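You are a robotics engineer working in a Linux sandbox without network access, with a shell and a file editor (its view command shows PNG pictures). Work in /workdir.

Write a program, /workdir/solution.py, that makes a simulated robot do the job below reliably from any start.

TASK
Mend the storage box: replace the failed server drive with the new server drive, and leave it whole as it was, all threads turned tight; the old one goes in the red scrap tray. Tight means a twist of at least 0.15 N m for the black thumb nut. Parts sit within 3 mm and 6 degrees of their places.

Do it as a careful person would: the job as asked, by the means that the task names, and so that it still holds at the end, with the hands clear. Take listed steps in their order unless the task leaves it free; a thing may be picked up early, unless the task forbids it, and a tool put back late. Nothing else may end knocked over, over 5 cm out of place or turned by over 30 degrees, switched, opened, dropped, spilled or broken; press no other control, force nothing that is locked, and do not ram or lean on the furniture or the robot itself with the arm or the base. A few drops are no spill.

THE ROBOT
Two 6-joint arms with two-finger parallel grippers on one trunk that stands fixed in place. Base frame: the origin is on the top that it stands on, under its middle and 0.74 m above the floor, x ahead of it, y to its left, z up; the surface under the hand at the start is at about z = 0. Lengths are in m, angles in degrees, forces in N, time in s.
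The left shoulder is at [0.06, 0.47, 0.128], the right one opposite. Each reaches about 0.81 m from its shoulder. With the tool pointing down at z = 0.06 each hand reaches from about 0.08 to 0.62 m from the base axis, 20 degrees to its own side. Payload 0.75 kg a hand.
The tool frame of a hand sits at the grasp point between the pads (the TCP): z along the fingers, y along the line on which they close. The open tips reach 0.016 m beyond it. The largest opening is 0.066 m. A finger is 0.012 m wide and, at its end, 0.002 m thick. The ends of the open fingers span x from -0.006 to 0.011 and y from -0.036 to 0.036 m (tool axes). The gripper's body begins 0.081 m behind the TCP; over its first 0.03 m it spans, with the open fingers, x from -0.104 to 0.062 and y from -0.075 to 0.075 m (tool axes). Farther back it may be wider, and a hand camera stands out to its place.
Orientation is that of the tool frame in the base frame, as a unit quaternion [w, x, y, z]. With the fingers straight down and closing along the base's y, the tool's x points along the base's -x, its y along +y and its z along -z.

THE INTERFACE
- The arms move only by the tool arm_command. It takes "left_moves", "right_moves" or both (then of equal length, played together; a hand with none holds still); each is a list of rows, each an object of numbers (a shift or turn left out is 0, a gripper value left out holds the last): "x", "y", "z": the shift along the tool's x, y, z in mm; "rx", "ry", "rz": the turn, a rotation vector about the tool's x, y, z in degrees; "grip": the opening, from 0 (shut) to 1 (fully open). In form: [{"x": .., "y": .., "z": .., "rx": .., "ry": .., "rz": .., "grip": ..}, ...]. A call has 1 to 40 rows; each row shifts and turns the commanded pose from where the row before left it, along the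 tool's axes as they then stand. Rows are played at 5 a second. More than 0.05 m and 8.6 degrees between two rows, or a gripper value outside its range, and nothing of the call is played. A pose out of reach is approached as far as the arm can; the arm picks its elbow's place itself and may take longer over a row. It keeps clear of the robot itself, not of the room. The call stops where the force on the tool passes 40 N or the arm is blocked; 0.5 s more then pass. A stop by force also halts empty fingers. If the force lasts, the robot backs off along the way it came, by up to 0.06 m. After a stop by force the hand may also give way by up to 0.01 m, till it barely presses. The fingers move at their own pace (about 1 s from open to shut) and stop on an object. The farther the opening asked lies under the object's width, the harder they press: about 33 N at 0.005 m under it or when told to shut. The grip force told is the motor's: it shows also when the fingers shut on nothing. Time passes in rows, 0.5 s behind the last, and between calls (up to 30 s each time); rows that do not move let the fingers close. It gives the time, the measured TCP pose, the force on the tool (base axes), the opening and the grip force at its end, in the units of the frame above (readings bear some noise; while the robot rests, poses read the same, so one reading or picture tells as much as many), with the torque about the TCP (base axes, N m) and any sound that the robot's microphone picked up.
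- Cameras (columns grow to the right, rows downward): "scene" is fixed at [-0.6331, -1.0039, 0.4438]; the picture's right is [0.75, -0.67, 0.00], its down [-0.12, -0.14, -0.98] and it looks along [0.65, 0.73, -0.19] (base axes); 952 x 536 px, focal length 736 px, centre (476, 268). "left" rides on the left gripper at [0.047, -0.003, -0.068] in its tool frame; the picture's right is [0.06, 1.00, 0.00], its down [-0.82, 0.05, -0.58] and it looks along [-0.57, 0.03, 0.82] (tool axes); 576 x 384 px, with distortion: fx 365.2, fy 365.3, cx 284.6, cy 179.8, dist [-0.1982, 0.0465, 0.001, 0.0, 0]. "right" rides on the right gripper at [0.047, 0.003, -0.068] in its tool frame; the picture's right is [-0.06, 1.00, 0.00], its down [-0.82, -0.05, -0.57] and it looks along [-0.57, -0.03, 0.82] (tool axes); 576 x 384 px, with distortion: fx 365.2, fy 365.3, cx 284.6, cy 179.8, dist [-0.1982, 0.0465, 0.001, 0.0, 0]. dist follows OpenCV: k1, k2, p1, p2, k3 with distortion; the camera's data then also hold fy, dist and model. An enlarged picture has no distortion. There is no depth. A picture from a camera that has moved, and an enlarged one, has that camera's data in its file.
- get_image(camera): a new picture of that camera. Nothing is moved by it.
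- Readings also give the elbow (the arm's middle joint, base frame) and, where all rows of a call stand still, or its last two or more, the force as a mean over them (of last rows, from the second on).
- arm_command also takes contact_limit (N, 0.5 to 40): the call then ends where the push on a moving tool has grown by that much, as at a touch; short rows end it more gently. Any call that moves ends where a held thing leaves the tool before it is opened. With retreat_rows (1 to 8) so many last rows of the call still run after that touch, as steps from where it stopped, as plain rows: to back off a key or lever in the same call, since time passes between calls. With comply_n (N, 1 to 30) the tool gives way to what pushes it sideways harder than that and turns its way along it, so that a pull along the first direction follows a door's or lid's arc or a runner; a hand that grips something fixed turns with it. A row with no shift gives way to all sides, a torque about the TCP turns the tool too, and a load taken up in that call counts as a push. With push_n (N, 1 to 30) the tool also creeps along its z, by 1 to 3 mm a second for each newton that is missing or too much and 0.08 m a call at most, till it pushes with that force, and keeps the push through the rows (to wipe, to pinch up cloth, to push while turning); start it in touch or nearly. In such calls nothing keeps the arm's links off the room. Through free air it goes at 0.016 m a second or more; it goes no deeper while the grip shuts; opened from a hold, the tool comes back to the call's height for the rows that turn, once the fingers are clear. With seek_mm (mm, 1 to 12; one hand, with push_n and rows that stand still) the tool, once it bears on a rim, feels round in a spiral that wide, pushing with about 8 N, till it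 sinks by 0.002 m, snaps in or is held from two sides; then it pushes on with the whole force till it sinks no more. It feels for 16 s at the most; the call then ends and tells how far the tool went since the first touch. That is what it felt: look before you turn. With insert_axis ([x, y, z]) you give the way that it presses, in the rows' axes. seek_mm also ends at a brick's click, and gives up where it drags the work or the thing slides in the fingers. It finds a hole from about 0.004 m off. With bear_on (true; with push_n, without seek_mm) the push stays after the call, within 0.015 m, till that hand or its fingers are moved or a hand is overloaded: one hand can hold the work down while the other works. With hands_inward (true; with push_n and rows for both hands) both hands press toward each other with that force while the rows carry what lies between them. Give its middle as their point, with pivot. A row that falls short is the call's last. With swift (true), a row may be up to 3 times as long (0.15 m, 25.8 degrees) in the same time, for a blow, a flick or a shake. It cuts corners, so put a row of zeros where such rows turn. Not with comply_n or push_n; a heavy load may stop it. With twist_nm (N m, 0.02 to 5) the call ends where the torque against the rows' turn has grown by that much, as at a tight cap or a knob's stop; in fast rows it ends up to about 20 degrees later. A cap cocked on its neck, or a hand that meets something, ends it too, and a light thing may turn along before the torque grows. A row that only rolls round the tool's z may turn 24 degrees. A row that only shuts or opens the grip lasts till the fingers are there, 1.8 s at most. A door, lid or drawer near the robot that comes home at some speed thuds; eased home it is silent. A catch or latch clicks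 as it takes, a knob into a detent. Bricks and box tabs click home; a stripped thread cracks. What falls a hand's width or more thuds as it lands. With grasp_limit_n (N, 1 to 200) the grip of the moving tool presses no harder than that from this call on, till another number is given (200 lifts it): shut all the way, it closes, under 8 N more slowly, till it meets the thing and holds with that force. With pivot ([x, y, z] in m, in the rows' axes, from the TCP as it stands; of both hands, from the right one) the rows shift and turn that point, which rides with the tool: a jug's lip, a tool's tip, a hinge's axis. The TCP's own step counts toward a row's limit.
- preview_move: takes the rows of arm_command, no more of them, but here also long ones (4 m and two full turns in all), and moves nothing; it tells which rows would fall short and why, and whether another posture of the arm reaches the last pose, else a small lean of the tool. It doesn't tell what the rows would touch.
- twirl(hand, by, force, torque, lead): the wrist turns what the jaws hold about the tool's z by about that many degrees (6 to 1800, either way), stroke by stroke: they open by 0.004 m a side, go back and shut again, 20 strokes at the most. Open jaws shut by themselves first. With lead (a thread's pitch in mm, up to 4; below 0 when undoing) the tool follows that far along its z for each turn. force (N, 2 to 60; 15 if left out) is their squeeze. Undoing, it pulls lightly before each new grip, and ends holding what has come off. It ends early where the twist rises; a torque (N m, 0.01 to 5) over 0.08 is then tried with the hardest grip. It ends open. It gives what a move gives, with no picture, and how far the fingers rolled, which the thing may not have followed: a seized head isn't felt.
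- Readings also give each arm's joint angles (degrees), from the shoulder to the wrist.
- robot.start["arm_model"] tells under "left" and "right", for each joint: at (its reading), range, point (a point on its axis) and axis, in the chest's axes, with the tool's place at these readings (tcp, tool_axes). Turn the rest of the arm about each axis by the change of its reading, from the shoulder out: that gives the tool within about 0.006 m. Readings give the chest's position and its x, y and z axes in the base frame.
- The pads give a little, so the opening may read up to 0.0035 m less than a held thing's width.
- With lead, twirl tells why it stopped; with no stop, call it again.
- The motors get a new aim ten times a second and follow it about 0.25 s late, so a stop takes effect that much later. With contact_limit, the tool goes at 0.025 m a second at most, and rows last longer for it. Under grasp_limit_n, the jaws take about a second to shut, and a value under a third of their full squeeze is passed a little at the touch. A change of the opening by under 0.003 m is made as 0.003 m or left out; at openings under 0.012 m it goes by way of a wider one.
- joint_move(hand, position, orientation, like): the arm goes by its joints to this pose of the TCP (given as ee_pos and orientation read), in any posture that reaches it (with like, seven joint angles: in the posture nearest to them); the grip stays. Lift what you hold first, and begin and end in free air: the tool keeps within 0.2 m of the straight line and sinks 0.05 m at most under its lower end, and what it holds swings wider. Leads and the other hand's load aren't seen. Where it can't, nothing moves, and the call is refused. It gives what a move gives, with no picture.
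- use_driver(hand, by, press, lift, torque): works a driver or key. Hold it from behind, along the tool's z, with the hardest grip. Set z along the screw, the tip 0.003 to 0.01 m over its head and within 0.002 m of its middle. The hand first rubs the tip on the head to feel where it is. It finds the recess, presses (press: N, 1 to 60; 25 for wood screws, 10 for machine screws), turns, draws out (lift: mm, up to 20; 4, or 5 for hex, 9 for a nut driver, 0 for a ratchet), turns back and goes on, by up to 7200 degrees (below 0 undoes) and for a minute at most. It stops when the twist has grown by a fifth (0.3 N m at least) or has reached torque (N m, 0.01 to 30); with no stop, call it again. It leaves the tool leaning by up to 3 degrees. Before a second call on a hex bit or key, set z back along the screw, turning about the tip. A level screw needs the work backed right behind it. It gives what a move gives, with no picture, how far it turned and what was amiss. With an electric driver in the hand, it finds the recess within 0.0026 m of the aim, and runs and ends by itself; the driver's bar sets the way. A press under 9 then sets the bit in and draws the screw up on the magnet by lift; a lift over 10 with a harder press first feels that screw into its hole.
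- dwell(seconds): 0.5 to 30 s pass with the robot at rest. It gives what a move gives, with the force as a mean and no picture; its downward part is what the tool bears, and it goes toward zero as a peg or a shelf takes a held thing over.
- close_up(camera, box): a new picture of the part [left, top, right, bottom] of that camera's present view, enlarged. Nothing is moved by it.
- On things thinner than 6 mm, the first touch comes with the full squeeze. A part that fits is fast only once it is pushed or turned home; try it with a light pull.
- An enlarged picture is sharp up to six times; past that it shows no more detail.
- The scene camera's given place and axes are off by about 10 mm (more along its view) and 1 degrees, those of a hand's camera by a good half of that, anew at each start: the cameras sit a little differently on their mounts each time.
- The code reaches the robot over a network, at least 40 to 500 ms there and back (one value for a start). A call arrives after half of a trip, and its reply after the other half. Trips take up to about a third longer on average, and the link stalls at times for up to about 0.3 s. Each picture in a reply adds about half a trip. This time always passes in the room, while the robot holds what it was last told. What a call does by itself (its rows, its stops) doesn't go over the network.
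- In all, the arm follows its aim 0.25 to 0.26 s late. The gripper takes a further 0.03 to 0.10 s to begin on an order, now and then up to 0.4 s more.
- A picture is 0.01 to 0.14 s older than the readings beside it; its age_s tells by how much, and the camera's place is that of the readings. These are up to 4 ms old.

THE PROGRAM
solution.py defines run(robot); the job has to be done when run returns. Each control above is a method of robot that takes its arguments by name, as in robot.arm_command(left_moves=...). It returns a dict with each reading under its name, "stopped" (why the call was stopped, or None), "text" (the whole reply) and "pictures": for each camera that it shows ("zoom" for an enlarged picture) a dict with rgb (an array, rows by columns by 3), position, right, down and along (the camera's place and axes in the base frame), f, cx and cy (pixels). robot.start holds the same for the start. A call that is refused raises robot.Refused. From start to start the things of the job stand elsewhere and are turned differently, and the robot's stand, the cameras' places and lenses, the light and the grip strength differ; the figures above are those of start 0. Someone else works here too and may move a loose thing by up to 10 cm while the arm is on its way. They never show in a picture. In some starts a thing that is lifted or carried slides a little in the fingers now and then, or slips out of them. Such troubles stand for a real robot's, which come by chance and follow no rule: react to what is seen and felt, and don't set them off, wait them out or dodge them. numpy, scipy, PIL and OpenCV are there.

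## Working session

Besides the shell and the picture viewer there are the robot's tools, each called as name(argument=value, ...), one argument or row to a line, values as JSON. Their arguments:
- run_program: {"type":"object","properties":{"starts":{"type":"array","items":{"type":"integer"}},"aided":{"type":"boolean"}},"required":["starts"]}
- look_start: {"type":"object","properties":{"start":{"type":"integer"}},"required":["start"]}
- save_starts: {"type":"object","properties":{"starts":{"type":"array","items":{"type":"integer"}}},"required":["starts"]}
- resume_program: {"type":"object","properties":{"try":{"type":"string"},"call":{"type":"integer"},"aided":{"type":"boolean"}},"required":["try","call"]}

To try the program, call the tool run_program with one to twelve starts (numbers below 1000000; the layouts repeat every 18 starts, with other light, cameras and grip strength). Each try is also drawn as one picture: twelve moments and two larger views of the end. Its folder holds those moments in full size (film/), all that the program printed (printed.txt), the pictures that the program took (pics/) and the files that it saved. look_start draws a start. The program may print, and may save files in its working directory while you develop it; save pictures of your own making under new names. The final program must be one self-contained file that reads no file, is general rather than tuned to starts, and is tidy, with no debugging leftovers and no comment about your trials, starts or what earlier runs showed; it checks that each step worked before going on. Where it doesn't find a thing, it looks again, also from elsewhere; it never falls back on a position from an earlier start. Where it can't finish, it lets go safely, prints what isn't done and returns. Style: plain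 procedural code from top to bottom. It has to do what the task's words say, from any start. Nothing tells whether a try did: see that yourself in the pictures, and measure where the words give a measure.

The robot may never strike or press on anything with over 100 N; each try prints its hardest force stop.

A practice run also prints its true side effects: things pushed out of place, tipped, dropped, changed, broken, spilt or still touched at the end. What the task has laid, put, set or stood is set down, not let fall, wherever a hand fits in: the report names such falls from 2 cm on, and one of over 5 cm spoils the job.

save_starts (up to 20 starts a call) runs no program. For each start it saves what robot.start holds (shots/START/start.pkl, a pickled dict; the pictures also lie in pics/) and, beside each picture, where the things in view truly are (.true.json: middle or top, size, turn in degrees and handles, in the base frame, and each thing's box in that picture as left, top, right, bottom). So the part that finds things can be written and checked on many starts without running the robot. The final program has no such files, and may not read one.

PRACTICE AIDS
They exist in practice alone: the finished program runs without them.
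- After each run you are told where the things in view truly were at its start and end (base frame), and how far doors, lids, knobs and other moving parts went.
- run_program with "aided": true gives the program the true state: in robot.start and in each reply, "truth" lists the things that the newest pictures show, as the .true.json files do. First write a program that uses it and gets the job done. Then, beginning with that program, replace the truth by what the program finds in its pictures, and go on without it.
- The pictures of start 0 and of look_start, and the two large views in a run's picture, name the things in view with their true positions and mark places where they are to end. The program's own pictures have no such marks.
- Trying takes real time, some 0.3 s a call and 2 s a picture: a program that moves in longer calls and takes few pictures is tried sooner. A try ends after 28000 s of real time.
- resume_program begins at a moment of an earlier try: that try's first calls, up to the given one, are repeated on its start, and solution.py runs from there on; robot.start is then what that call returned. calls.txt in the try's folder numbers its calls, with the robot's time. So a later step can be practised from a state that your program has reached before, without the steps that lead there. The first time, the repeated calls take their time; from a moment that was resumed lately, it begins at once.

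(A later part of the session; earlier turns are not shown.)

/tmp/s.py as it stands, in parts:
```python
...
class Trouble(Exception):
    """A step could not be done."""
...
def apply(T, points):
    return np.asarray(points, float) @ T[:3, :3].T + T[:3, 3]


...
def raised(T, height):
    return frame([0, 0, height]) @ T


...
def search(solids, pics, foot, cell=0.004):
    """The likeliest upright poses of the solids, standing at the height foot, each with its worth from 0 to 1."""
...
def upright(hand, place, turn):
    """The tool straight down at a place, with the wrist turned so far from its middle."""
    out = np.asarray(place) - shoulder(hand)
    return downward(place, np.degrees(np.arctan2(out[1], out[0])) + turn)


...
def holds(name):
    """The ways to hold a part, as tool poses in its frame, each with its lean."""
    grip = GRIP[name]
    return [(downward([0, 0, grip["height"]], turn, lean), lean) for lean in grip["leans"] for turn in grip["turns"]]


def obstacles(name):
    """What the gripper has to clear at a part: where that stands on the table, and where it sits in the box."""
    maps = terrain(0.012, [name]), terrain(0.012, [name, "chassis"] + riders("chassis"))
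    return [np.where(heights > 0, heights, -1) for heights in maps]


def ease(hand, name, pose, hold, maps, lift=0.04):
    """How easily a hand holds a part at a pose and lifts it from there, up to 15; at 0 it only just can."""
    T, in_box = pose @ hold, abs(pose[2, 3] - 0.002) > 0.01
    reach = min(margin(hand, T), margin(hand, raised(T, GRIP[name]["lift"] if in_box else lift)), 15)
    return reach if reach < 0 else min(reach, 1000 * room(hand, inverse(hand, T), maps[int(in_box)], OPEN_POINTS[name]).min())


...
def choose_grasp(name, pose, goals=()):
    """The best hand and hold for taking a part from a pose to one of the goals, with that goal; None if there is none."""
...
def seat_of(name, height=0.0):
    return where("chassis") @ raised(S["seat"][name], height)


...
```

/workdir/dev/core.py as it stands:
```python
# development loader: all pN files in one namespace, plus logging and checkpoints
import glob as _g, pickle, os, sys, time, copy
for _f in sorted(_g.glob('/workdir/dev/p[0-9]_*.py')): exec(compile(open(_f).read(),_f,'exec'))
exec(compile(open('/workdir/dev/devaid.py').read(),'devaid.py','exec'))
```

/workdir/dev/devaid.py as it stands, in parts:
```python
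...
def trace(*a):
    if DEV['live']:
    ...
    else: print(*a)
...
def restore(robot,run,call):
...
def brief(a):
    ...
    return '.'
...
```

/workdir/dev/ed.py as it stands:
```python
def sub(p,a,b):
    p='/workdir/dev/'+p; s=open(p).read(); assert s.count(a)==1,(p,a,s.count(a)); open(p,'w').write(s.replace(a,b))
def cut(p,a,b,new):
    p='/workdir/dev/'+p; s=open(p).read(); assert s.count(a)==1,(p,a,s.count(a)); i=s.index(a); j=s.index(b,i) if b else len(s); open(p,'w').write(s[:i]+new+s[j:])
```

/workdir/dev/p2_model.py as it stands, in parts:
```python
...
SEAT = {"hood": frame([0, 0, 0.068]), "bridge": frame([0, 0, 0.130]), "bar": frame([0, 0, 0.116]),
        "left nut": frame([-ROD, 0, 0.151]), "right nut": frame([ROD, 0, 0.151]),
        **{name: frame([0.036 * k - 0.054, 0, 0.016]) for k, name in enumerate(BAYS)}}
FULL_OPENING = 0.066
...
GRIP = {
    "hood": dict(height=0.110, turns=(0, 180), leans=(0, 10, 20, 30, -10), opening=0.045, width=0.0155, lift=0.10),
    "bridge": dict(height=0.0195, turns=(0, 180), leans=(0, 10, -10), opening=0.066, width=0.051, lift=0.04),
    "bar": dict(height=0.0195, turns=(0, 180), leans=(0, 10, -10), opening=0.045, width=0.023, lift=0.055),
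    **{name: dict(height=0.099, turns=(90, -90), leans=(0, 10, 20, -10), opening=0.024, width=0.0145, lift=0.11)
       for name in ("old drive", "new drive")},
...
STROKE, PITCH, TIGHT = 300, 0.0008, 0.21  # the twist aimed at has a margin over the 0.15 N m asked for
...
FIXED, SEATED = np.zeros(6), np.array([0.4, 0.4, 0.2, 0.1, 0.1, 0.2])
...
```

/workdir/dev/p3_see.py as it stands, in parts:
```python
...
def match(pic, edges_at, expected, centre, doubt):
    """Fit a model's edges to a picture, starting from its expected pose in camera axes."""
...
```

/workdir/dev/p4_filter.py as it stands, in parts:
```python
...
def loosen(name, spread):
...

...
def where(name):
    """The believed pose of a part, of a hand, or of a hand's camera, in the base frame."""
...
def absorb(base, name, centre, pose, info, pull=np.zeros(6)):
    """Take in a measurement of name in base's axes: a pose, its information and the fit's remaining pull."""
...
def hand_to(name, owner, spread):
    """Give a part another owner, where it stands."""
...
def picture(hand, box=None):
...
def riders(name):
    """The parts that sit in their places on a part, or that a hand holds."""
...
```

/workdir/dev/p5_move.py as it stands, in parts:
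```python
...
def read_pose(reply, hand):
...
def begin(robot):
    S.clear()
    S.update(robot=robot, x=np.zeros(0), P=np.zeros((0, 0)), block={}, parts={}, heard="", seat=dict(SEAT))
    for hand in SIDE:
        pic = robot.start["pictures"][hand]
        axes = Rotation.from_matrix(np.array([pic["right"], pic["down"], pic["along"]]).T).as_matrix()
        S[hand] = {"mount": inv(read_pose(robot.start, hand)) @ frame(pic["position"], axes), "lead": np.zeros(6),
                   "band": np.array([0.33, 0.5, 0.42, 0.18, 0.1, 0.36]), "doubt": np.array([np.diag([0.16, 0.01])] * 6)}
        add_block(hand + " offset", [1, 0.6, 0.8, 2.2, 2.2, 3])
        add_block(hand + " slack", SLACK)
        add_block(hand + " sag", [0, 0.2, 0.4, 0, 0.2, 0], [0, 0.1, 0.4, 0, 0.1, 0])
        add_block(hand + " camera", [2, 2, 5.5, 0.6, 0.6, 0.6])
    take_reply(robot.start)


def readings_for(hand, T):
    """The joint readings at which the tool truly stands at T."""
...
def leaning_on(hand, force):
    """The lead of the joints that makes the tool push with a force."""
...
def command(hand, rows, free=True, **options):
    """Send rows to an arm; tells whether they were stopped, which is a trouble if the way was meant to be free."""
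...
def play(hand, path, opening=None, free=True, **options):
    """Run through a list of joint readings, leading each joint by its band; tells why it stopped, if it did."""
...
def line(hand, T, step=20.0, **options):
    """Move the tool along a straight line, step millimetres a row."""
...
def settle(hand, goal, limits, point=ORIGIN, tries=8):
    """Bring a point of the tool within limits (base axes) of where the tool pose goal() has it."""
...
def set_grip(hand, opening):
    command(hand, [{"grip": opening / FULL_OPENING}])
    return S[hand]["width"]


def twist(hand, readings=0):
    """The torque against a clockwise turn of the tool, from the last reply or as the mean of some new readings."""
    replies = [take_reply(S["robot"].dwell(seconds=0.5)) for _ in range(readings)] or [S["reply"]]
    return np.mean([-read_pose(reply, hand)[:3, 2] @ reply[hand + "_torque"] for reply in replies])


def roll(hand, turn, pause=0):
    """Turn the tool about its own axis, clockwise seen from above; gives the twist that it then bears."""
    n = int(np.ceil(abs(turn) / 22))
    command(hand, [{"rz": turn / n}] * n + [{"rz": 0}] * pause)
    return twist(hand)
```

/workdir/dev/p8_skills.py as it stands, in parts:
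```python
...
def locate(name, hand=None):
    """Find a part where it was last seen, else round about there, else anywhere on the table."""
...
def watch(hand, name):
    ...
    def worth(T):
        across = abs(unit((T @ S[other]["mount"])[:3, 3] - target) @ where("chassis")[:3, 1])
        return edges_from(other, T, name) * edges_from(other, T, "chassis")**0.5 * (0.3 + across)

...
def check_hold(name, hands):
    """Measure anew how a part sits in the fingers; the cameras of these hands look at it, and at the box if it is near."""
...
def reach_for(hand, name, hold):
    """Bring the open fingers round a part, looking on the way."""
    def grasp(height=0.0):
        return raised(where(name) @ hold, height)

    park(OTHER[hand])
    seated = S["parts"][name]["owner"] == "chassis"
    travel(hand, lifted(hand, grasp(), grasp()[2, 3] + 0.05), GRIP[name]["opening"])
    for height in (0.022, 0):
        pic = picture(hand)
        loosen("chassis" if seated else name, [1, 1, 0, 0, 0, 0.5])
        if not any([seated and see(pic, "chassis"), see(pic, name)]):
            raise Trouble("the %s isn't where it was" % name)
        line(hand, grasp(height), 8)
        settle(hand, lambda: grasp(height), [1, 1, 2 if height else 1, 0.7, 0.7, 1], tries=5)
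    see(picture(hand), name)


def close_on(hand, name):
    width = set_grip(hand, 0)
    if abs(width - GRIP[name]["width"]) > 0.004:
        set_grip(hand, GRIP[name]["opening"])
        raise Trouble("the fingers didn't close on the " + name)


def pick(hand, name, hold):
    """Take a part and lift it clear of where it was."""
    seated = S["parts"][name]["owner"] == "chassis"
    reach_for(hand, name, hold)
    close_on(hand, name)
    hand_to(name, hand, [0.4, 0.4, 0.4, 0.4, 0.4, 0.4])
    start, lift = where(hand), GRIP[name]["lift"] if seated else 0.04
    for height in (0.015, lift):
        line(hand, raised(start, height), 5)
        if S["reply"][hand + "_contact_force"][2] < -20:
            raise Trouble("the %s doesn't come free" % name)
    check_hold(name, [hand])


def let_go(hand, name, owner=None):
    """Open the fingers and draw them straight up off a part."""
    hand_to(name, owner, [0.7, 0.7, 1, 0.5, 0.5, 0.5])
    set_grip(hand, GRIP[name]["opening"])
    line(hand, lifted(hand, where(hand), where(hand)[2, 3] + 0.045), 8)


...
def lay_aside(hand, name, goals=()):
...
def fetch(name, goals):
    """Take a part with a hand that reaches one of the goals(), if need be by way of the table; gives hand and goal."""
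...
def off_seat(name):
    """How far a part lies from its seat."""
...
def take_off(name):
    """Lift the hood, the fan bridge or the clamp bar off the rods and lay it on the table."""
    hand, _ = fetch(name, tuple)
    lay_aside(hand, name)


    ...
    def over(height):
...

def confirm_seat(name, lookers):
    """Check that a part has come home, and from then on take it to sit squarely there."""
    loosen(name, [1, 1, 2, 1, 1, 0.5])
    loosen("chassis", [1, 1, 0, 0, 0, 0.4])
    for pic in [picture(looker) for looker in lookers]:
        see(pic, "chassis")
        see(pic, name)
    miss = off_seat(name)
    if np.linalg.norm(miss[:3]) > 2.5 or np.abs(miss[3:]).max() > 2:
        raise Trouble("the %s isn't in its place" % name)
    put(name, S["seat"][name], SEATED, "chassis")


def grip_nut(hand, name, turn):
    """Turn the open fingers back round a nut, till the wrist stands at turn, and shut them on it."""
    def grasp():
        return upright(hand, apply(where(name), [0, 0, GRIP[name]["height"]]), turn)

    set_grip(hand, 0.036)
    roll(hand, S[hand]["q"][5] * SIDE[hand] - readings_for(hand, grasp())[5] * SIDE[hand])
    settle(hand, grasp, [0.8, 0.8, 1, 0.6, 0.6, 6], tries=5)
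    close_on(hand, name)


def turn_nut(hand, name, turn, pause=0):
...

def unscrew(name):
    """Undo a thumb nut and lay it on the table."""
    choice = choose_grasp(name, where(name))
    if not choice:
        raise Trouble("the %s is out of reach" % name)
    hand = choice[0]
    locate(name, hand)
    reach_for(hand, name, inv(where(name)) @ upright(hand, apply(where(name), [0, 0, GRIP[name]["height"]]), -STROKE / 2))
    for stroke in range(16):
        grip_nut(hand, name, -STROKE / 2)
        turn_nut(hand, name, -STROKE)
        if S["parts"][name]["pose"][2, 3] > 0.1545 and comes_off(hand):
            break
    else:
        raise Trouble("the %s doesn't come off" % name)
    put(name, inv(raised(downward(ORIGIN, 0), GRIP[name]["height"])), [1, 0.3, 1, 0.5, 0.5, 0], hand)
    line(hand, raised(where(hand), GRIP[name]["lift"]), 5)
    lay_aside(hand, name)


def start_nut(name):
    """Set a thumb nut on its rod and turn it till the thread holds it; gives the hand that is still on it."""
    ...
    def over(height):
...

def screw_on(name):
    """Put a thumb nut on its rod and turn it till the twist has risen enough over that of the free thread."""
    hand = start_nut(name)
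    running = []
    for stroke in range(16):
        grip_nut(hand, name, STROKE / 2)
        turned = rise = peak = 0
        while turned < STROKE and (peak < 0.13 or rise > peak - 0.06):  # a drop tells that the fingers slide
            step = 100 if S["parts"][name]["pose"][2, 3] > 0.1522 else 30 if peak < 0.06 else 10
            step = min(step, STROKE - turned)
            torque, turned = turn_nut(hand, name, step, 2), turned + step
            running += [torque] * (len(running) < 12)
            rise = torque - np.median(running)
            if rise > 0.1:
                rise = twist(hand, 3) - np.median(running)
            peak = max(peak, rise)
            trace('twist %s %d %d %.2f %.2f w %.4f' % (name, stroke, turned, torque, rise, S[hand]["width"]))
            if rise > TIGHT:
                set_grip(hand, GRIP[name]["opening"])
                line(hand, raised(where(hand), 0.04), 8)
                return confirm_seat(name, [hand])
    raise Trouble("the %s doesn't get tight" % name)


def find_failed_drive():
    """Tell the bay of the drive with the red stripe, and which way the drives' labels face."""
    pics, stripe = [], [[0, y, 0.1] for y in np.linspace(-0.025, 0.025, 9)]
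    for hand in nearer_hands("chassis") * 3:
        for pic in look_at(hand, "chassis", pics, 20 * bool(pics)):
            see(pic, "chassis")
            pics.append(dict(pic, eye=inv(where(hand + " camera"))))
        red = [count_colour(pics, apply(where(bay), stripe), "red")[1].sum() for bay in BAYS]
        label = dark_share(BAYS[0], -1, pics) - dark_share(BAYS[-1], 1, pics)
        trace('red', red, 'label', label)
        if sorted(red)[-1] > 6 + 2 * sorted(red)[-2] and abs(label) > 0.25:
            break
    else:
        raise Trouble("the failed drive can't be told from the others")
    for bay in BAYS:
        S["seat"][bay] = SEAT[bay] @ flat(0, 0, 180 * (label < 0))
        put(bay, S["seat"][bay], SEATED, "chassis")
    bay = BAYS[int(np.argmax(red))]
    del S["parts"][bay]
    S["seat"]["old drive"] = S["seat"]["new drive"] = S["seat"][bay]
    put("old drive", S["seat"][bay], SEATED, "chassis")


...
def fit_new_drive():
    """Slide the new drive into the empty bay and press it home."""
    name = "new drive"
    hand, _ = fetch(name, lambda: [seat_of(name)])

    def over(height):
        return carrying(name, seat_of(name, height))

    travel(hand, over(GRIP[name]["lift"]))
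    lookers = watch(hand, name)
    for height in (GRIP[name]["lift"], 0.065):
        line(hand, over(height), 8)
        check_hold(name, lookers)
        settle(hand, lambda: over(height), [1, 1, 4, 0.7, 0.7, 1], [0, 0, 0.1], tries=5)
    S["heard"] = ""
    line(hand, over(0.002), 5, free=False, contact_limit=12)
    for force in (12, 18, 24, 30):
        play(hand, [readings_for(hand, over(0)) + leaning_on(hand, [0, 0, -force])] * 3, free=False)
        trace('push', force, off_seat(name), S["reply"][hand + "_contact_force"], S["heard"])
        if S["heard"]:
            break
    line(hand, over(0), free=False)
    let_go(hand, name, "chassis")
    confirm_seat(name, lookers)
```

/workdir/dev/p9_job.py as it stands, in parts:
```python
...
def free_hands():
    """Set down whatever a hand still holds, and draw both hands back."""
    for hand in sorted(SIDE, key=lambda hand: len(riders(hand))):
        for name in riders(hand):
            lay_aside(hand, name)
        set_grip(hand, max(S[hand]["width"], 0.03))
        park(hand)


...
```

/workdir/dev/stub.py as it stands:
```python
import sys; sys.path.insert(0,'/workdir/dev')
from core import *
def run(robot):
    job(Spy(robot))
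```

```bash
cd /workdir/dev; python3 - <<'E'
from ed import *
# deeper grips
sub('p2_model.py','"hood": dict(height=0.110,','"hood": dict(height=0.103,')
sub('p2_model.py','"bar": dict(height=0.0195,','"bar": dict(height=0.0185,')
sub('p2_model.py','dict(height=0.099, turns=(90, -90)','dict(height=0.096, turns=(90, -90)')
# twist
cut('p5_move.py','def twist(hand, readings=0):','def roll(','')
sub('p5_move.py','''    return twist(hand)
''','''    return -read_pose(S["reply"], hand)[:3, 2] @ S["reply"][hand + "_torque"]
''')
sub('p5_move.py','''    command(hand, [{"grip": opening / FULL_OPENING}])''','''    command(hand, [{"grip": min(opening / FULL_OPENING, 1)}])''')
sub('p5_move.py','''heard="", seat=dict(SEAT))''','''heard="", seat=dict(SEAT), running={})''')
# reach_for: the last look counts, too
cut('p8_skills.py','    for height in (0.022, 0):\n        pic = picture(hand)','def close_on','''    for height in (0.022, 0, None):
        pic = picture(hand)
        loosen("chassis" if seated else name, [1, 1, 0, 0, 0, 0.5])
        if not any([seated and see(pic, "chassis"), see(pic, name, 0.6)]):
            raise Trouble("the %s isn't where it was" % name)
        if height is not None:
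            line(hand, grasp(height), 8)
            settle(hand, lambda: grasp(height), [1, 1, 2 if height else 1, 0.7, 0.7, 1], tries=5)


''')
cut('p8_skills.py','''    hand_to(name, hand, [0.4, 0.4, 0.4, 0.4, 0.4, 0.4])''','def let_go','''    hand_to(name, hand, [0.4, 0.4, 0.4, 0.4, 0.4, 0.4])
    start = where(hand)
    for height in (0.015, 0.02, 0.025):
        line(hand, raised(start, height), 5, free=False)
        if gap(where(hand), start)[2] > 7:
            break
    else:
        line(hand, start, 5, free=False)
        let_go(hand, name, "chassis" if seated else None)
        raise Trouble("the %s doesn't come free" % name)
    line(hand, raised(start, GRIP[name]["lift"] if seated else 0.04), 5)
    check_hold(name, [hand])


''')
sub('p8_skills.py','* (0.3 + across)','* (0.1 + across**2)')
cut('p8_skills.py','def confirm_seat','def grip_nut','''def confirm_seat(name, lookers):
    """Check that a part has come all the way down, where rods or guides centre it; from then on it counts as seated."""
    loosen(name, [1, 1, 2, 1, 1, 0.5])
    loosen("chassis", [1, 1, 0, 0, 0, 0.4])
    pics = [picture(looker) for looker in lookers]
    seen = [(see(pic, "chassis"), see(pic, name, 0.6))[1] for pic in pics]
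    if not any(seen) or (np.abs(off_seat(name)) > [6, 6, 2.5, 2, 1.5, 3]).any():
        raise Trouble("the %s isn't in its place" % name)
    absorb("chassis", name, ORIGIN, S["seat"][name], np.diag([1, 1, 1, 1, 1, 4.0]))
    put(name, S["seat"][name], SEATED, "chassis")


''')
cut('p8_skills.py','def unscrew(name):','    for stroke in range(16):\n        grip_nut(hand, name, -STROKE','''def reach_for_nut(name, turn):
    """Bring a hand round a nut that is on its rod; gives that hand."""
    choice = choose_grasp(name, where(name))
    locate(name, choice and choice[0])
    choice = choose_grasp(name, where(name))
    if not choice:
        raise Trouble("the %s is out of reach" % name)
    grasp = upright(choice[0], apply(where(name), [0, 0, GRIP[name]["height"]]), turn)
    reach_for(choice[0], name, inv(where(name)) @ grasp)
    return choice[0]


def unscrew(name):
    """Undo a thumb nut and lay it on the table."""
    if S["parts"][name]["owner"] != "chassis":
        return locate(name)
    hand = reach_for_nut(name, -STROKE / 2)
''')
cut('p8_skills.py','def screw_on(name):','def find_failed_drive','''def screw_on(name):
    """Put a thumb nut on its rod and turn it till the twist has risen enough over that of the free thread."""
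    hand = reach_for_nut(name, STROKE / 2) if S["parts"][name]["owner"] == "chassis" else start_nut(name)
    running = S["running"].setdefault((hand, name), [])
    for stroke in range(12):
        grip_nut(hand, name, STROKE / 2)
        turned, rises = 0, [0]
        while turned < STROKE:
            step = 100 if S["parts"][name]["pose"][2, 3] > 0.1522 else 30 if max(rises) < 0.06 else 10
            step = min(step, STROKE - turned)
            twist, turned = turn_nut(hand, name, step, 2), turned + step
            running += [min(twist, 0.15)] * (len(running) < 12)
            rises.append(twist - np.median(running))
            trace('twist %s %d %d %.2f %.2f w %.4f' % (name, stroke, turned, twist, rises[-1], S[hand]["width"]))
            if np.mean(rises[-2:]) > TIGHT or rises[-1] > TIGHT + 0.08:
                set_grip(hand, GRIP[name]["opening"])
                line(hand, raised(where(hand), 0.04), 8)
                return confirm_seat(name, [hand])
            if rises[-1] < max(rises) - 0.12 and max(rises) > 0.15:  # the fingers slide: grip anew
                break
    raise Trouble("the %s doesn't get tight" % name)


''')
cut('p8_skills.py','''    for height in (GRIP[name]["lift"], 0.065):
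        line(hand, over(height), 8)''',None,'''    heights = [GRIP[name]["lift"], 0.065]
    for attempt in range(5):
        for height in heights:
            line(hand, over(height), 8, free=False)
            check_hold(name, lookers)
            settle(hand, lambda: over(height), [1, 1, 4, 0.7, 0.7, 1], [0, 0, 0.1], tries=5)
        S["heard"] = ""
        line(hand, over(0.002), 5, free=False, contact_limit=12 + 2 * attempt)
        if off_seat(name)[2] < 6:
            break
        heights = [off_seat(name)[2] / 1000 + 0.006]
    else:
        line(hand, over(GRIP[name]["lift"]), 6, free=False)
        raise Trouble("the new drive doesn't go into its bay")
    for force in (12, 18, 24, 30, 35, 40):
        stopped = play(hand, [readings_for(hand, over(0)) + leaning_on(hand, [0, 0, -share * force]) for share in (0.5, 1, 1)], free=False)
        trace('push', force, off_seat(name), S["reply"][hand + "_contact_force"], S["heard"])
        if S["heard"] or stopped:
            break
    snapped = bool(S["heard"])
    line(hand, over(0), free=False)
    let_go(hand, name, "chassis")
    confirm_seat(name, lookers)
    if not snapped:
        raise Trouble("the new drive hasn't snapped home")
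''')
sub('p9_job.py','''    for hand in sorted(SIDE, key=lambda hand: len(riders(hand))):
        for name in riders(hand):
            lay_aside(hand, name)
        set_grip(hand, max(S[hand]["width"], 0.03))
''','''    for hand in sorted(SIDE, key=lambda hand: len(riders(hand))):
        for name in riders(hand):
            lay_aside(hand, name)
        if S[hand]["width"] < 0.06:
            set_grip(hand, S[hand]["width"] + 0.008)
''')
sub('p8_skills.py','''    hand, _ = fetch(name, tuple)
    lay_aside(hand, name)''','''    if S["parts"][name]["owner"] != "chassis":
        return locate(name)
    hand, _ = fetch(name, tuple)
    lay_aside(hand, name)''')
E
cat > t_sum.py <<'E'
# summary of runs: troubles, stops, wiggles, twists, worst truth errors
import sys,re,glob
for d in sorted(sum([glob.glob('/workdir/runs/%s*'%a) for a in sys.argv[1:]],[])):
    try: L=open(d+'/trace.txt').read().split('\n')
    except Exception: continue
    out=[]; st=None; feels={}; tw={}; push=[]; stops=[]; rej=0
    for l in L:
        m=re.search(r'==== STEP (\d+)',l)
        if m: st=int(m.group(1))
        if 'feel_about' in l: feels[st]=feels.get(st,0)+1
        if re.match(r'\s*twist',l): a=l.split(); tw.setdefault(st,[]).append('%s:%s:%s'%(a[3],a[4],a[6]))
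        if re.match(r'\s*push',l): push.append(l.split()[1])
        if 'STOPPED' in l and 'changed by as much' not in l: stops.append('s%d %s'%(st,re.sub(r'stopped in row|; the comm.*','',l.strip())[:90]))
        if 'TROUBLE' in l: out.append('s%d %s'%(st,l.strip()[8:70]))
    print(d.split('/')[-1],'feels',{k:v for k,v in feels.items() if v>1 or k>13},'push',push[-1:],'tw',[' '.join(v[-3:]) for v in tw.values()])
    for s in stops+out: print('     ',s)
E
cd ..; cp dev/stub.py solution.py; python3 -c "
import sys; sys.path.insert(0,'dev'); import core"
```

```text
(no output)
```

run_program(
  starts=[6,9,11,12,13,14,15,16,17,20],
  aided=true,
)

```text
start 6: the program ran to its end; ended at 1565 s after 727 calls; force stops 0; side effects: none; picture: runs/037_start6/film.png
truly, at the start (base frame, m): storage box chassis middle [0.146, -0.011, 0.079], turned -74.0 degrees; storage box hood middle [0.146, -0.011, 0.125], turned -74.0 degrees; new server drive middle [0.108, -0.245, 0.054], turned -90.0 degrees; black thumb nut middle [0.121, 0.075, 0.158], turned -74.0 degrees; black thumb nut middle [0.171, -0.098, 0.158], turned -74.0 degrees; red scrap tray middle [0.143, 0.245, 0.018], turned -90.0 degrees; leaflet middle [0.396, -0.327, 0.133], turned -98.0 degrees
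truly, at the end (base frame, m): storage box chassis middle [0.144, -0.01, 0.079], turned -76.0 degrees; storage box hood middle [0.143, -0.011, 0.125], turned -76.0 degrees; black thumb nut middle [0.121, 0.077, 0.158], turned -22.0 degrees; black thumb nut middle [0.166, -0.097, 0.159], turned -131.0 degrees; failed server drive middle [0.142, 0.245, 0.054], turned -90.0 degrees; leaflet middle [0.396, -0.327, 0.133], turned -98.0 degrees; red scrap tray middle [0.143, 0.245, 0.018], turned -90.0 degrees
step 14 #602 Trouble: the fingers have come off the left nut
The box is mended.

start 9: the program ran to its end; ended at 1545 s after 750 calls; force stops 0; side effects: none; picture: runs/037_start9/film.png
truly, at the start (base frame, m): storage box chassis middle [0.216, -0.059, 0.079], turned -107.0 degrees; storage box hood middle [0.216, -0.059, 0.125], turned -107.0 degrees; new server drive middle [0.158, -0.295, 0.054], turned -90.0 degrees; black thumb nut middle [0.243, 0.027, 0.158], turned -107.0 degrees; black thumb nut middle [0.19, -0.145, 0.158], turned -107.0 degrees; scrap tray top [0.193, 0.195, 0.004], turned -90.0 degrees; leaflet middle [0.606, -0.254, 0.133], turned -89.0 degrees; red scrap tray middle [0.193, 0.195, 0.018], turned -90.0 degrees
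truly, at the end (base frame, m): storage box chassis middle [0.223, -0.057, 0.079], turned -109.0 degrees; storage box hood middle [0.223, -0.057, 0.125], turned -109.0 degrees; black thumb nut middle [0.252, 0.028, 0.158], turned -73.0 degrees; black thumb nut middle [0.352, -0.128, 0.008], turned -111.0 degrees; failed server drive middle [0.191, 0.193, 0.054], turned -90.0 degrees; scrap tray top [0.193, 0.195, 0.004], turned -90.0 degrees; red scrap tray middle [0.193, 0.195, 0.018], turned -90.0 degrees
step 14 #704 Trouble: the fingers have come off the left nut
step 15 #736 Trouble: the right nut is out of reach
step 15 #740 Trouble: the right nut is out of reach
step 15 #744 Trouble: the right nut is out of reach
step 15 #748 Trouble: the right nut is out of reach
Not done: tightening the right nut, drawing back the hands

start 11: the program ran to its end; ended at 863 s after 404 calls; force stops 0; side effects: none; picture: runs/037_start11/film.png
truly, at the start (base frame, m): storage box chassis middle [0.153, -0.178, 0.079], turned -48.0 degrees; storage box hood middle [0.153, -0.178, 0.125], turned -48.0 degrees; new server drive middle [0.158, -0.345, 0.054], turned -90.0 degrees; black thumb nut middle [0.092, -0.112, 0.158], turned -48.0 degrees; black thumb nut middle [0.213, -0.245, 0.158], turned -48.0 degrees; scrap tray top [0.193, 0.145, 0.004], turned -90.0 degrees; leaflet middle [0.544, -0.352, 0.133], turned -104.0 degrees
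truly, at the end (base frame, m): storage box chassis middle [0.15, -0.186, 0.079], turned -50.0 degrees; orange clamp bar middle [0.212, 0.01, 0.007], turned 0.0 degrees; fan bridge middle [0.354, -0.249, 0.009], turned -120.0 degrees; storage box hood middle [0.314, -0.589, 0.056], turned 120.0 degrees; server drive middle [0.115, -0.145, 0.066], turned -50.0 degrees; server drive middle [0.138, -0.173, 0.066], turned -50.0 degrees; new server drive middle [0.162, -0.2, 0.066], turned -50.0 degrees; server drive middle [0.185, -0.228, 0.066], turned -50.0 degrees; black thumb nut middle [0.253, -0.071, 0.008], turned -23.0 degrees; black thumb nut middle [0.311, -0.13, 0.008], turned 7.0 degrees; failed server drive middle [0.158, 0.124, 0.054], turned 0.0 degrees; scrap tray top [0.193, 0.145, 0.004], turned -90.0 degrees; leaflet middle [0.544, -0.352, 0.133], turned -104.0 degrees; red scrap tray middle [0.193, 0.145, 0.018], turned -90.0 degrees
step 11 #383 Trouble: the bar is out of reach
step 11 #389 Trouble: the bar is out of reach
step 11 #395 Trouble: the bar is out of reach
step 11 #401 Trouble: the bar is out of reach
Not done: putting on the clamp bar, putting on the fan bridge, putting on the hood, tightening the left nut, tightening the right nut, drawing back the hands

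start 12: the program ran to its end; ended at 1305 s after 599 calls; force stops 0; side effects: none; picture: runs/037_start12/film.png
truly, at the start (base frame, m): storage box chassis middle [0.183, -0.048, 0.079], turned -67.0 degrees; storage box hood middle [0.183, -0.048, 0.125], turned -67.0 degrees; new server drive middle [0.258, -0.245, 0.054], turned -90.0 degrees; black thumb nut middle [0.148, 0.035, 0.158], turned -67.0 degrees; black thumb nut middle [0.218, -0.131, 0.158], turned -67.0 degrees; scrap tray top [0.293, 0.245, 0.004], turned -90.0 degrees; red scrap tray middle [0.293, 0.245, 0.018], turned -90.0 degrees; leaflet middle [0.509, -0.315, 0.133], turned -98.0 degrees
truly, at the end (base frame, m): storage box chassis middle [0.183, -0.048, 0.079], turned -67.0 degrees; storage box hood middle [0.183, -0.049, 0.125], turned -67.0 degrees; black thumb nut middle [0.308, 0.11, 0.008], turned -175.0 degrees; black thumb nut middle [0.065, -0.193, 0.008], turned 69.0 degrees; failed server drive middle [0.296, 0.243, 0.054], turned -90.0 degrees; scrap tray top [0.294, 0.245, 0.004], turned -90.0 degrees; leaflet middle [0.509, -0.315, 0.133], turned -98.0 degrees; red scrap tray middle [0.294, 0.245, 0.018], turned -90.0 degrees
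step 14 #551 Trouble: the left nut isn't where it was
step 14 #564 Trouble: the left nut isn't where it was
step 14 #577 Trouble: the left nut isn't where it was
step 14 #595 Trouble: the left nut isn't where it was
Not done: tightening the left nut, tightening the right nut, drawing back the hands

start 13: the program ran to its end; ended at 1518 s after 753 calls; force stops 0; side effects: none; picture: runs/037_start13/film.png
truly, at the start (base frame, m): storage box chassis middle [0.279, -0.038, 0.079], turned -116.0 degrees; storage box hood middle [0.279, -0.038, 0.125], turned -116.0 degrees; new server drive middle [0.208, -0.195, 0.054], turned -90.0 degrees; black thumb nut middle [0.318, 0.043, 0.158], turned -116.0 degrees; black thumb nut middle [0.24, -0.119, 0.158], turned -116.0 degrees; scrap tray top [0.265, 0.187, 0.004], turned 82.0 degrees; red scrap tray middle [0.265, 0.187, 0.018], turned 82.0 degrees; leaflet middle [0.589, -0.172, 0.133], turned -86.0 degrees
truly, at the end (base frame, m): storage box chassis middle [0.276, -0.034, 0.079], turned -116.0 degrees; storage box hood middle [0.275, -0.034, 0.125], turned -116.0 degrees; black thumb nut middle [0.316, 0.047, 0.158], turned -68.0 degrees; black thumb nut middle [0.236, -0.115, 0.158], turned 154.0 degrees; failed server drive middle [0.267, 0.187, 0.054], turned -98.0 degrees; scrap tray top [0.265, 0.187, 0.004], turned 82.0 degrees; red scrap tray middle [0.265, 0.187, 0.018], turned 82.0 degrees
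The box is mended.

start 14: the simulator could not run this start; take another

start 15: the program ran to its end; ended at 889 s after 436 calls; force stops 0; side effects: none; picture: runs/037_start15/film.png
truly, at the start (base frame, m): storage box chassis middle [0.224, -0.052, 0.079], turned -116.0 degrees; storage box hood middle [0.224, -0.052, 0.125], turned -116.0 degrees; new server drive middle [0.258, -0.245, 0.054], turned -90.0 degrees; black thumb nut middle [0.263, 0.029, 0.158], turned -116.0 degrees; black thumb nut middle [0.185, -0.133, 0.158], turned -116.0 degrees; scrap tray top [0.293, 0.245, 0.004], turned -90.0 degrees; red scrap tray middle [0.293, 0.245, 0.018], turned -90.0 degrees; leaflet middle [0.538, -0.4, 0.133], turned -104.0 degrees
truly, at the end (base frame, m): storage box chassis middle [0.222, -0.049, 0.079], turned -116.0 degrees; orange clamp bar middle [0.422, -0.208, 0.007], turned -90.0 degrees; fan bridge middle [0.088, -0.21, 0.009], turned 121.0 degrees; storage box hood middle [0.293, -0.612, 0.056], turned 91.0 degrees; server drive middle [0.245, -0.001, 0.066], turned -116.0 degrees; server drive middle [0.23, -0.033, 0.066], turned -116.0 degrees; new server drive middle [0.214, -0.065, 0.066], turned -116.0 degrees; server drive middle [0.198, -0.098, 0.066], turned -116.0 degrees; black thumb nut middle [0.349, -0.149, 0.008], turned -101.0 degrees; failed server drive middle [0.295, 0.246, 0.054], turned -90.0 degrees; scrap tray top [0.294, 0.245, 0.004], turned -90.0 degrees; leaflet middle [0.538, -0.4, 0.133], turned -104.0 degrees; red scrap tray middle [0.294, 0.245, 0.018], turned -90.0 degrees
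step 11 #411 Trouble: the bar isn't where it was
step 11 #422 Trouble: the bar is out of reach
step 11 #427 Trouble: the bar is out of reach
step 11 #433 Trouble: the bar is out of reach
Not done: putting on the clamp bar, putting on the fan bridge, putting on the hood, tightening the left nut, tightening the right nut, drawing back the hands

start 16: the program ran to its end; ended at 1769 s after 827 calls; force stops 0; side effects: none; picture: runs/037_start16/film.png
truly, at the start (base frame, m): storage box chassis middle [0.276, -0.109, 0.079], turned -123.0 degrees; storage box hood middle [0.276, -0.109, 0.125], turned -123.0 degrees; new server drive middle [0.208, -0.345, 0.054], turned -90.0 degrees; black thumb nut middle [0.325, -0.033, 0.158], turned -123.0 degrees; black thumb nut middle [0.227, -0.185, 0.158], turned -123.0 degrees; scrap tray top [0.243, 0.145, 0.004], turned -90.0 degrees; leaflet middle [0.589, -0.359, 0.133], turned -84.0 degrees
truly, at the end (base frame, m): storage box chassis middle [0.276, -0.109, 0.079], turned -123.0 degrees; storage box hood middle [0.275, -0.109, 0.125], turned -123.0 degrees; black thumb nut middle [0.324, -0.033, 0.158], turned -70.0 degrees; black thumb nut middle [0.389, -0.231, 0.008], turned 173.0 degrees; failed server drive middle [0.206, 0.123, 0.054], turned 0.0 degrees; scrap tray top [0.243, 0.145, 0.004], turned -90.0 degrees; leaflet middle [0.589, -0.359, 0.133], turned -84.0 degrees; red scrap tray middle [0.243, 0.145, 0.018], turned -90.0 degrees
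step 14 #502 Trouble: the left nut is out of reach
step 14 #506 Trouble: the left nut is out of reach
step 15 #673 Trouble: the right nut is out of reach
step 15 #724 Trouble: the right nut can't be found
step 15 #775 Trouble: the right nut is out of reach
step 15 #826 Trouble: the right nut is out of reach
Not done: tightening the right nut, drawing back the hands

start 17: the program ran to its end; ended at 1764 s after 700 calls; force stops 0; side effects: none; picture: runs/037_start17/film.png
truly, at the start (base frame, m): storage box chassis middle [0.193, -0.048, 0.079], turned -111.0 degrees; storage box hood middle [0.193, -0.048, 0.125], turned -111.0 degrees; new server drive middle [0.108, -0.245, 0.054], turned -90.0 degrees; black thumb nut middle [0.225, 0.036, 0.158], turned -111.0 degrees; black thumb nut middle [0.161, -0.132, 0.158], turned -111.0 degrees; scrap tray top [0.143, 0.245, 0.004], turned -90.0 degrees; leaflet middle [0.453, -0.325, 0.133], turned -99.0 degrees; red scrap tray middle [0.143, 0.245, 0.018], turned -90.0 degrees
truly, at the end (base frame, m): storage box chassis middle [0.189, -0.042, 0.079], turned -111.0 degrees; storage box hood middle [0.189, -0.042, 0.125], turned -110.0 degrees; black thumb nut middle [0.221, 0.042, 0.158], turned -79.0 degrees; black thumb nut middle [0.252, -0.249, 0.008], turned 171.0 degrees; failed server drive middle [0.143, 0.245, 0.054], turned -45.0 degrees; scrap tray top [0.143, 0.245, 0.004], turned -90.0 degrees; leaflet middle [0.453, -0.325, 0.133], turned -99.0 degrees; red scrap tray middle [0.143, 0.245, 0.018], turned -90.0 degrees
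step 12 #430 Trouble: the bridge isn't where it was
step 12 #448 Trouble: the bridge has slipped out of the fingers
step 15 #647 Trouble: the right nut isn't where it was
step 15 #664 Trouble: the right nut isn't where it was
step 15 #681 Trouble: the right nut isn't where it was
step 15 #696 Trouble: the right nut isn't where it was
Not done: tightening the right nut, drawing back the hands

start 20: the program ran to its end; ended at 1119 s after 512 calls; force stops 1, the hardest at 43 N; side effects: wj nas drive2 is still touched; picture: runs/037_start20/film.png
truly, at the start (base frame, m): storage box chassis middle [0.211, -0.114, 0.079], turned -58.0 degrees; storage box hood middle [0.211, -0.114, 0.125], turned -58.0 degrees; new server drive middle [0.208, -0.345, 0.054], turned -90.0 degrees; black thumb nut middle [0.163, -0.038, 0.158], turned -58.0 degrees; black thumb nut middle [0.259, -0.19, 0.158], turned -58.0 degrees; scrap tray top [0.243, 0.145, 0.004], turned -90.0 degrees; leaflet middle [0.574, -0.297, 0.133], turned -111.0 degrees
truly, at the end (base frame, m): storage box chassis middle [0.203, -0.161, 0.079], turned -59.0 degrees; orange clamp bar middle [0.265, -0.671, 0.007], turned -60.0 degrees; fan bridge middle [0.367, -0.111, 0.009], turned 120.0 degrees; storage box hood middle [0.328, -0.532, 0.056], turned 120.0 degrees; server drive middle [0.175, -0.115, 0.066], turned -59.0 degrees; server drive middle [0.193, -0.146, 0.066], turned -59.0 degrees; new server drive middle [0.087, 0.049, 0.087], turned -150.0 degrees; server drive middle [0.231, -0.207, 0.066], turned -59.0 degrees; black thumb nut middle [0.087, -0.191, 0.008], turned -113.0 degrees; black thumb nut middle [0.327, -0.292, 0.008], turned 1.0 degrees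; failed server drive middle [0.206, 0.125, 0.054], turned 0.0 degrees; red scrap tray middle [0.243, 0.145, 0.018], turned -90.0 degrees
step 9 #337 Trouble: the old drive doesn't come free
step 9 #364 Trouble: the old drive doesn't come free
step 9 #383 Trouble: the right arm was stopped: stopped in row 3 (right hand): the force on the tool passed its limit at 43 N (the readings are from after the stop); the commanded pose is now the measured one
step 10 #477 Trouble: the new drive doesn't go into its bay
step 10 #511 Trouble: the right arm has no free way
Trouble: there is no free spot for the new drive
Trouble: there is no free spot for the new drive
Trouble: there is no free spot for the new drive
Trouble: there is no free spot for the new drive
Trouble: there is no free spot for the new drive
Trouble: there is no free spot for the new drive
Not done: fitting the new drive, putting on the clamp bar, putting on the fan bridge, putting on the hood, tightening the left nut, tightening the right nut, drawing back the hands
```

```bash
cd /workdir; python3 dev/t_sum.py 037
```

```text
037_start11 feels {} push ['30'] tw []
      s11 the bar is out of reach
      s11 the bar is out of reach
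      s11 the bar is out of reach
      s11 the bar is out of reach
037_start12 feels {} push ['24'] tw []
      s14 the left nut isn't where it was
      s14 the left nut isn't where it was
      s14 the left nut isn't where it was
      s14 the left nut isn't where it was
037_start13 feels {11: 2, 13: 2} push ['18'] tw ['6:260:0.14 6:270:0.21 6:280:0.27', '5:300:0.22 6:30:0.25 6:40:0.29']
037_start14 feels {} push [] tw []
      s9 the left arm has no free way
037_start15 feels {} push ['12'] tw []
      s11 the bar isn't where it was
      s11 the bar is out of reach
      s11 the bar is out of reach
      s11 the bar is out of reach
037_start16 feels {} push ['35'] tw ['6:240:0.12 6:250:0.20 6:260:0.29']
      s14 the left nut is out of reach
      s14 the left nut is out of reach
      s15 the right nut is out of reach
      s15 the right nut can't be found
      s15 the right nut is out of reach
      s15 the right nut is out of reach
037_start17 feels {} push ['18'] tw ['6:260:0.17 6:270:0.24 6:280:0.29']
      s12 [448 STOPPED]  9 (left hand): the held thing left the tool
      s12 the bridge isn't where it was
      s12 the bridge has slipped out of the fingers
      s15 the right nut isn't where it was
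      s15 the right nut isn't where it was
      s15 the right nut isn't where it was
      s15 the right nut isn't where it was
037_start20 feels {} push [] tw []
      s9 [383 STOPPED]  3 (right hand): the force on the tool passed its limit at 43 N (the reading
      s9 the old drive doesn't come free
      s9 the old drive doesn't come free
      s9 the right arm was stopped: stopped in row 3 (right hand): the 
      s10 the new drive doesn't go into its bay
      s10 the right arm has no free way
037_start6 feels {} push ['18'] tw ['0:30:0.27 0:40:0.03 1:30:0.34', '5:280:0.21 5:290:0.19 5:300:0.29']
      s14 the fingers have come off the left nut
037_start9 feels {14: 1} push ['12'] tw ['0:30:0.17 0:40:0.20 0:50:0.26']
      s14 the fingers have come off the left nut
      s15 the right nut is out of reach
      s15 the right nut is out of reach
      s15 the right nut is out of reach
      s15 the right nut is out of reach
```

```bash
cd /workdir
cd dev; python3 t_map.py 037_start9:736 037_start11:383 037_start15:422 037_start16:502; for a in "037_start9:736|right nut" "037_start11:383|bar" "037_start15:422|bar" "037_start16:502|left nut" "037_start16:673|right nut"; do echo "$a"; python3 - "$a" <<'E'
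import sys; from core import *
rc,name=sys.argv[1].split('|'); run,call=rc.split(':'); restore(None,run,int(call)); maps=obstacles(name); print(brief(where(name)), 'seat', brief(seat_of(name)))
for h in SIDE: print(h,[int(ease(h,name,where(name),hold,maps)) for hold,l in holds(name)],[int(ease(h,name,seat_of(name),hold,maps)) for hold,l in holds(name)])
E
done
```

```text
037_start9:736|right nut
037_start11:383|bar
037_start15:422|bar
037_start16:502|left nut
037_start16:673|right nutTraceback (most recent call last):
  File "/workdir/dev/t_map.py", line 15, in <module>
    run,call=a.split(':'); restore(None,run,int(call)); ims.append(mapimg()); cv2.putText(ims[-1],a,(100,20),0,0.5,(0,0,0))
                           ~~~~~~~^^^^^^^^^^^^^^^^^^^^
  File "devaid.py", line 34, in restore
    st,dv=pickle.load(open('/workdir/runs/%s/ck_%d.pkl'%(run,call),'rb')); S.clear(); S.update(st); DEV.update(dv); DEV['n']=0; DEV['calls']=call; DEV['depth']=0
                      ~~~~^^^^^^^^^^^^^^^^^^^^^^^^^^^^^^^^^^^^^^^^^^^^^^
FileNotFoundError: [Errno 2] No such file or directory: '/workdir/runs/037_start9/ck_736.pkl'
Traceback (most recent call last):
  File "<stdin>", line 2, in <module>
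  File "devaid.py", line 34, in restore
    st,dv=pickle.load(open('/workdir/runs/%s/ck_%d.pkl'%(run,call),'rb')); S.clear(); S.update(st); DEV.update(dv); DEV['n']=0; DEV['calls']=call; DEV['depth']=0
                      ~~~~^^^^^^^^^^^^^^^^^^^^^^^^^^^^^^^^^^^^^^^^^^^^^^
FileNotFoundError: [Errno 2] No such file or directory: '/workdir/runs/037_start9/ck_736.pkl'
Traceback (most recent call last):
  File "<stdin>", line 2, in <module>
  File "devaid.py", line 34, in restore
    st,dv=pickle.load(open('/workdir/runs/%s/ck_%d.pkl'%(run,call),'rb')); S.clear(); S.update(st); DEV.update(dv); DEV['n']=0; DEV['calls']=call; DEV['depth']=0
                      ~~~~^^^^^^^^^^^^^^^^^^^^^^^^^^^^^^^^^^^^^^^^^^^^^^
FileNotFoundError: [Errno 2] No such file or directory: '/workdir/runs/037_start11/ck_383.pkl'
Traceback (most recent call last):
  File "<stdin>", line 2, in <module>
  File "devaid.py", line 34, in restore
    st,dv=pickle.load(open('/workdir/runs/%s/ck_%d.pkl'%(run,call),'rb')); S.clear(); S.update(st); DEV.update(dv); DEV['n']=0; DEV['calls']=call; DEV['depth']=0
                      ~~~~^^^^^^^^^^^^^^^^^^^^^^^^^^^^^^^^^^^^^^^^^^^^^^
FileNotFoundError: [Errno 2] No such file or directory: '/workdir/runs/037_start15/ck_422.pkl'
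Traceback (most recent call last):
  File "<stdin>", line 2, in <module>
  File "devaid.py", line 34, in restore
    st,dv=pickle.load(open('/workdir/runs/%s/ck_%d.pkl'%(run,call),'rb')); S.clear(); S.update(st); DEV.update(dv); DEV['n']=0; DEV['calls']=call; DEV['depth']=0
                      ~~~~^^^^^^^^^^^^^^^^^^^^^^^^^^^^^^^^^^^^^^^^^^^^^^
FileNotFoundError: [Errno 2] No such file or directory: '/workdir/runs/037_start16/ck_502.pkl'
Traceback (most recent call last):
  File "<stdin>", line 2, in <module>
  File "devaid.py", line 34, in restore
    st,dv=pickle.load(open('/workdir/runs/%s/ck_%d.pkl'%(run,call),'rb')); S.clear(); S.update(st); DEV.update(dv); DEV['n']=0; DEV['calls']=call; DEV['depth']=0
                      ~~~~^^^^^^^^^^^^^^^^^^^^^^^^^^^^^^^^^^^^^^^^^^^^^^
FileNotFoundError: [Errno 2] No such file or directory: '/workdir/runs/037_start16/ck_673.pkl'
```

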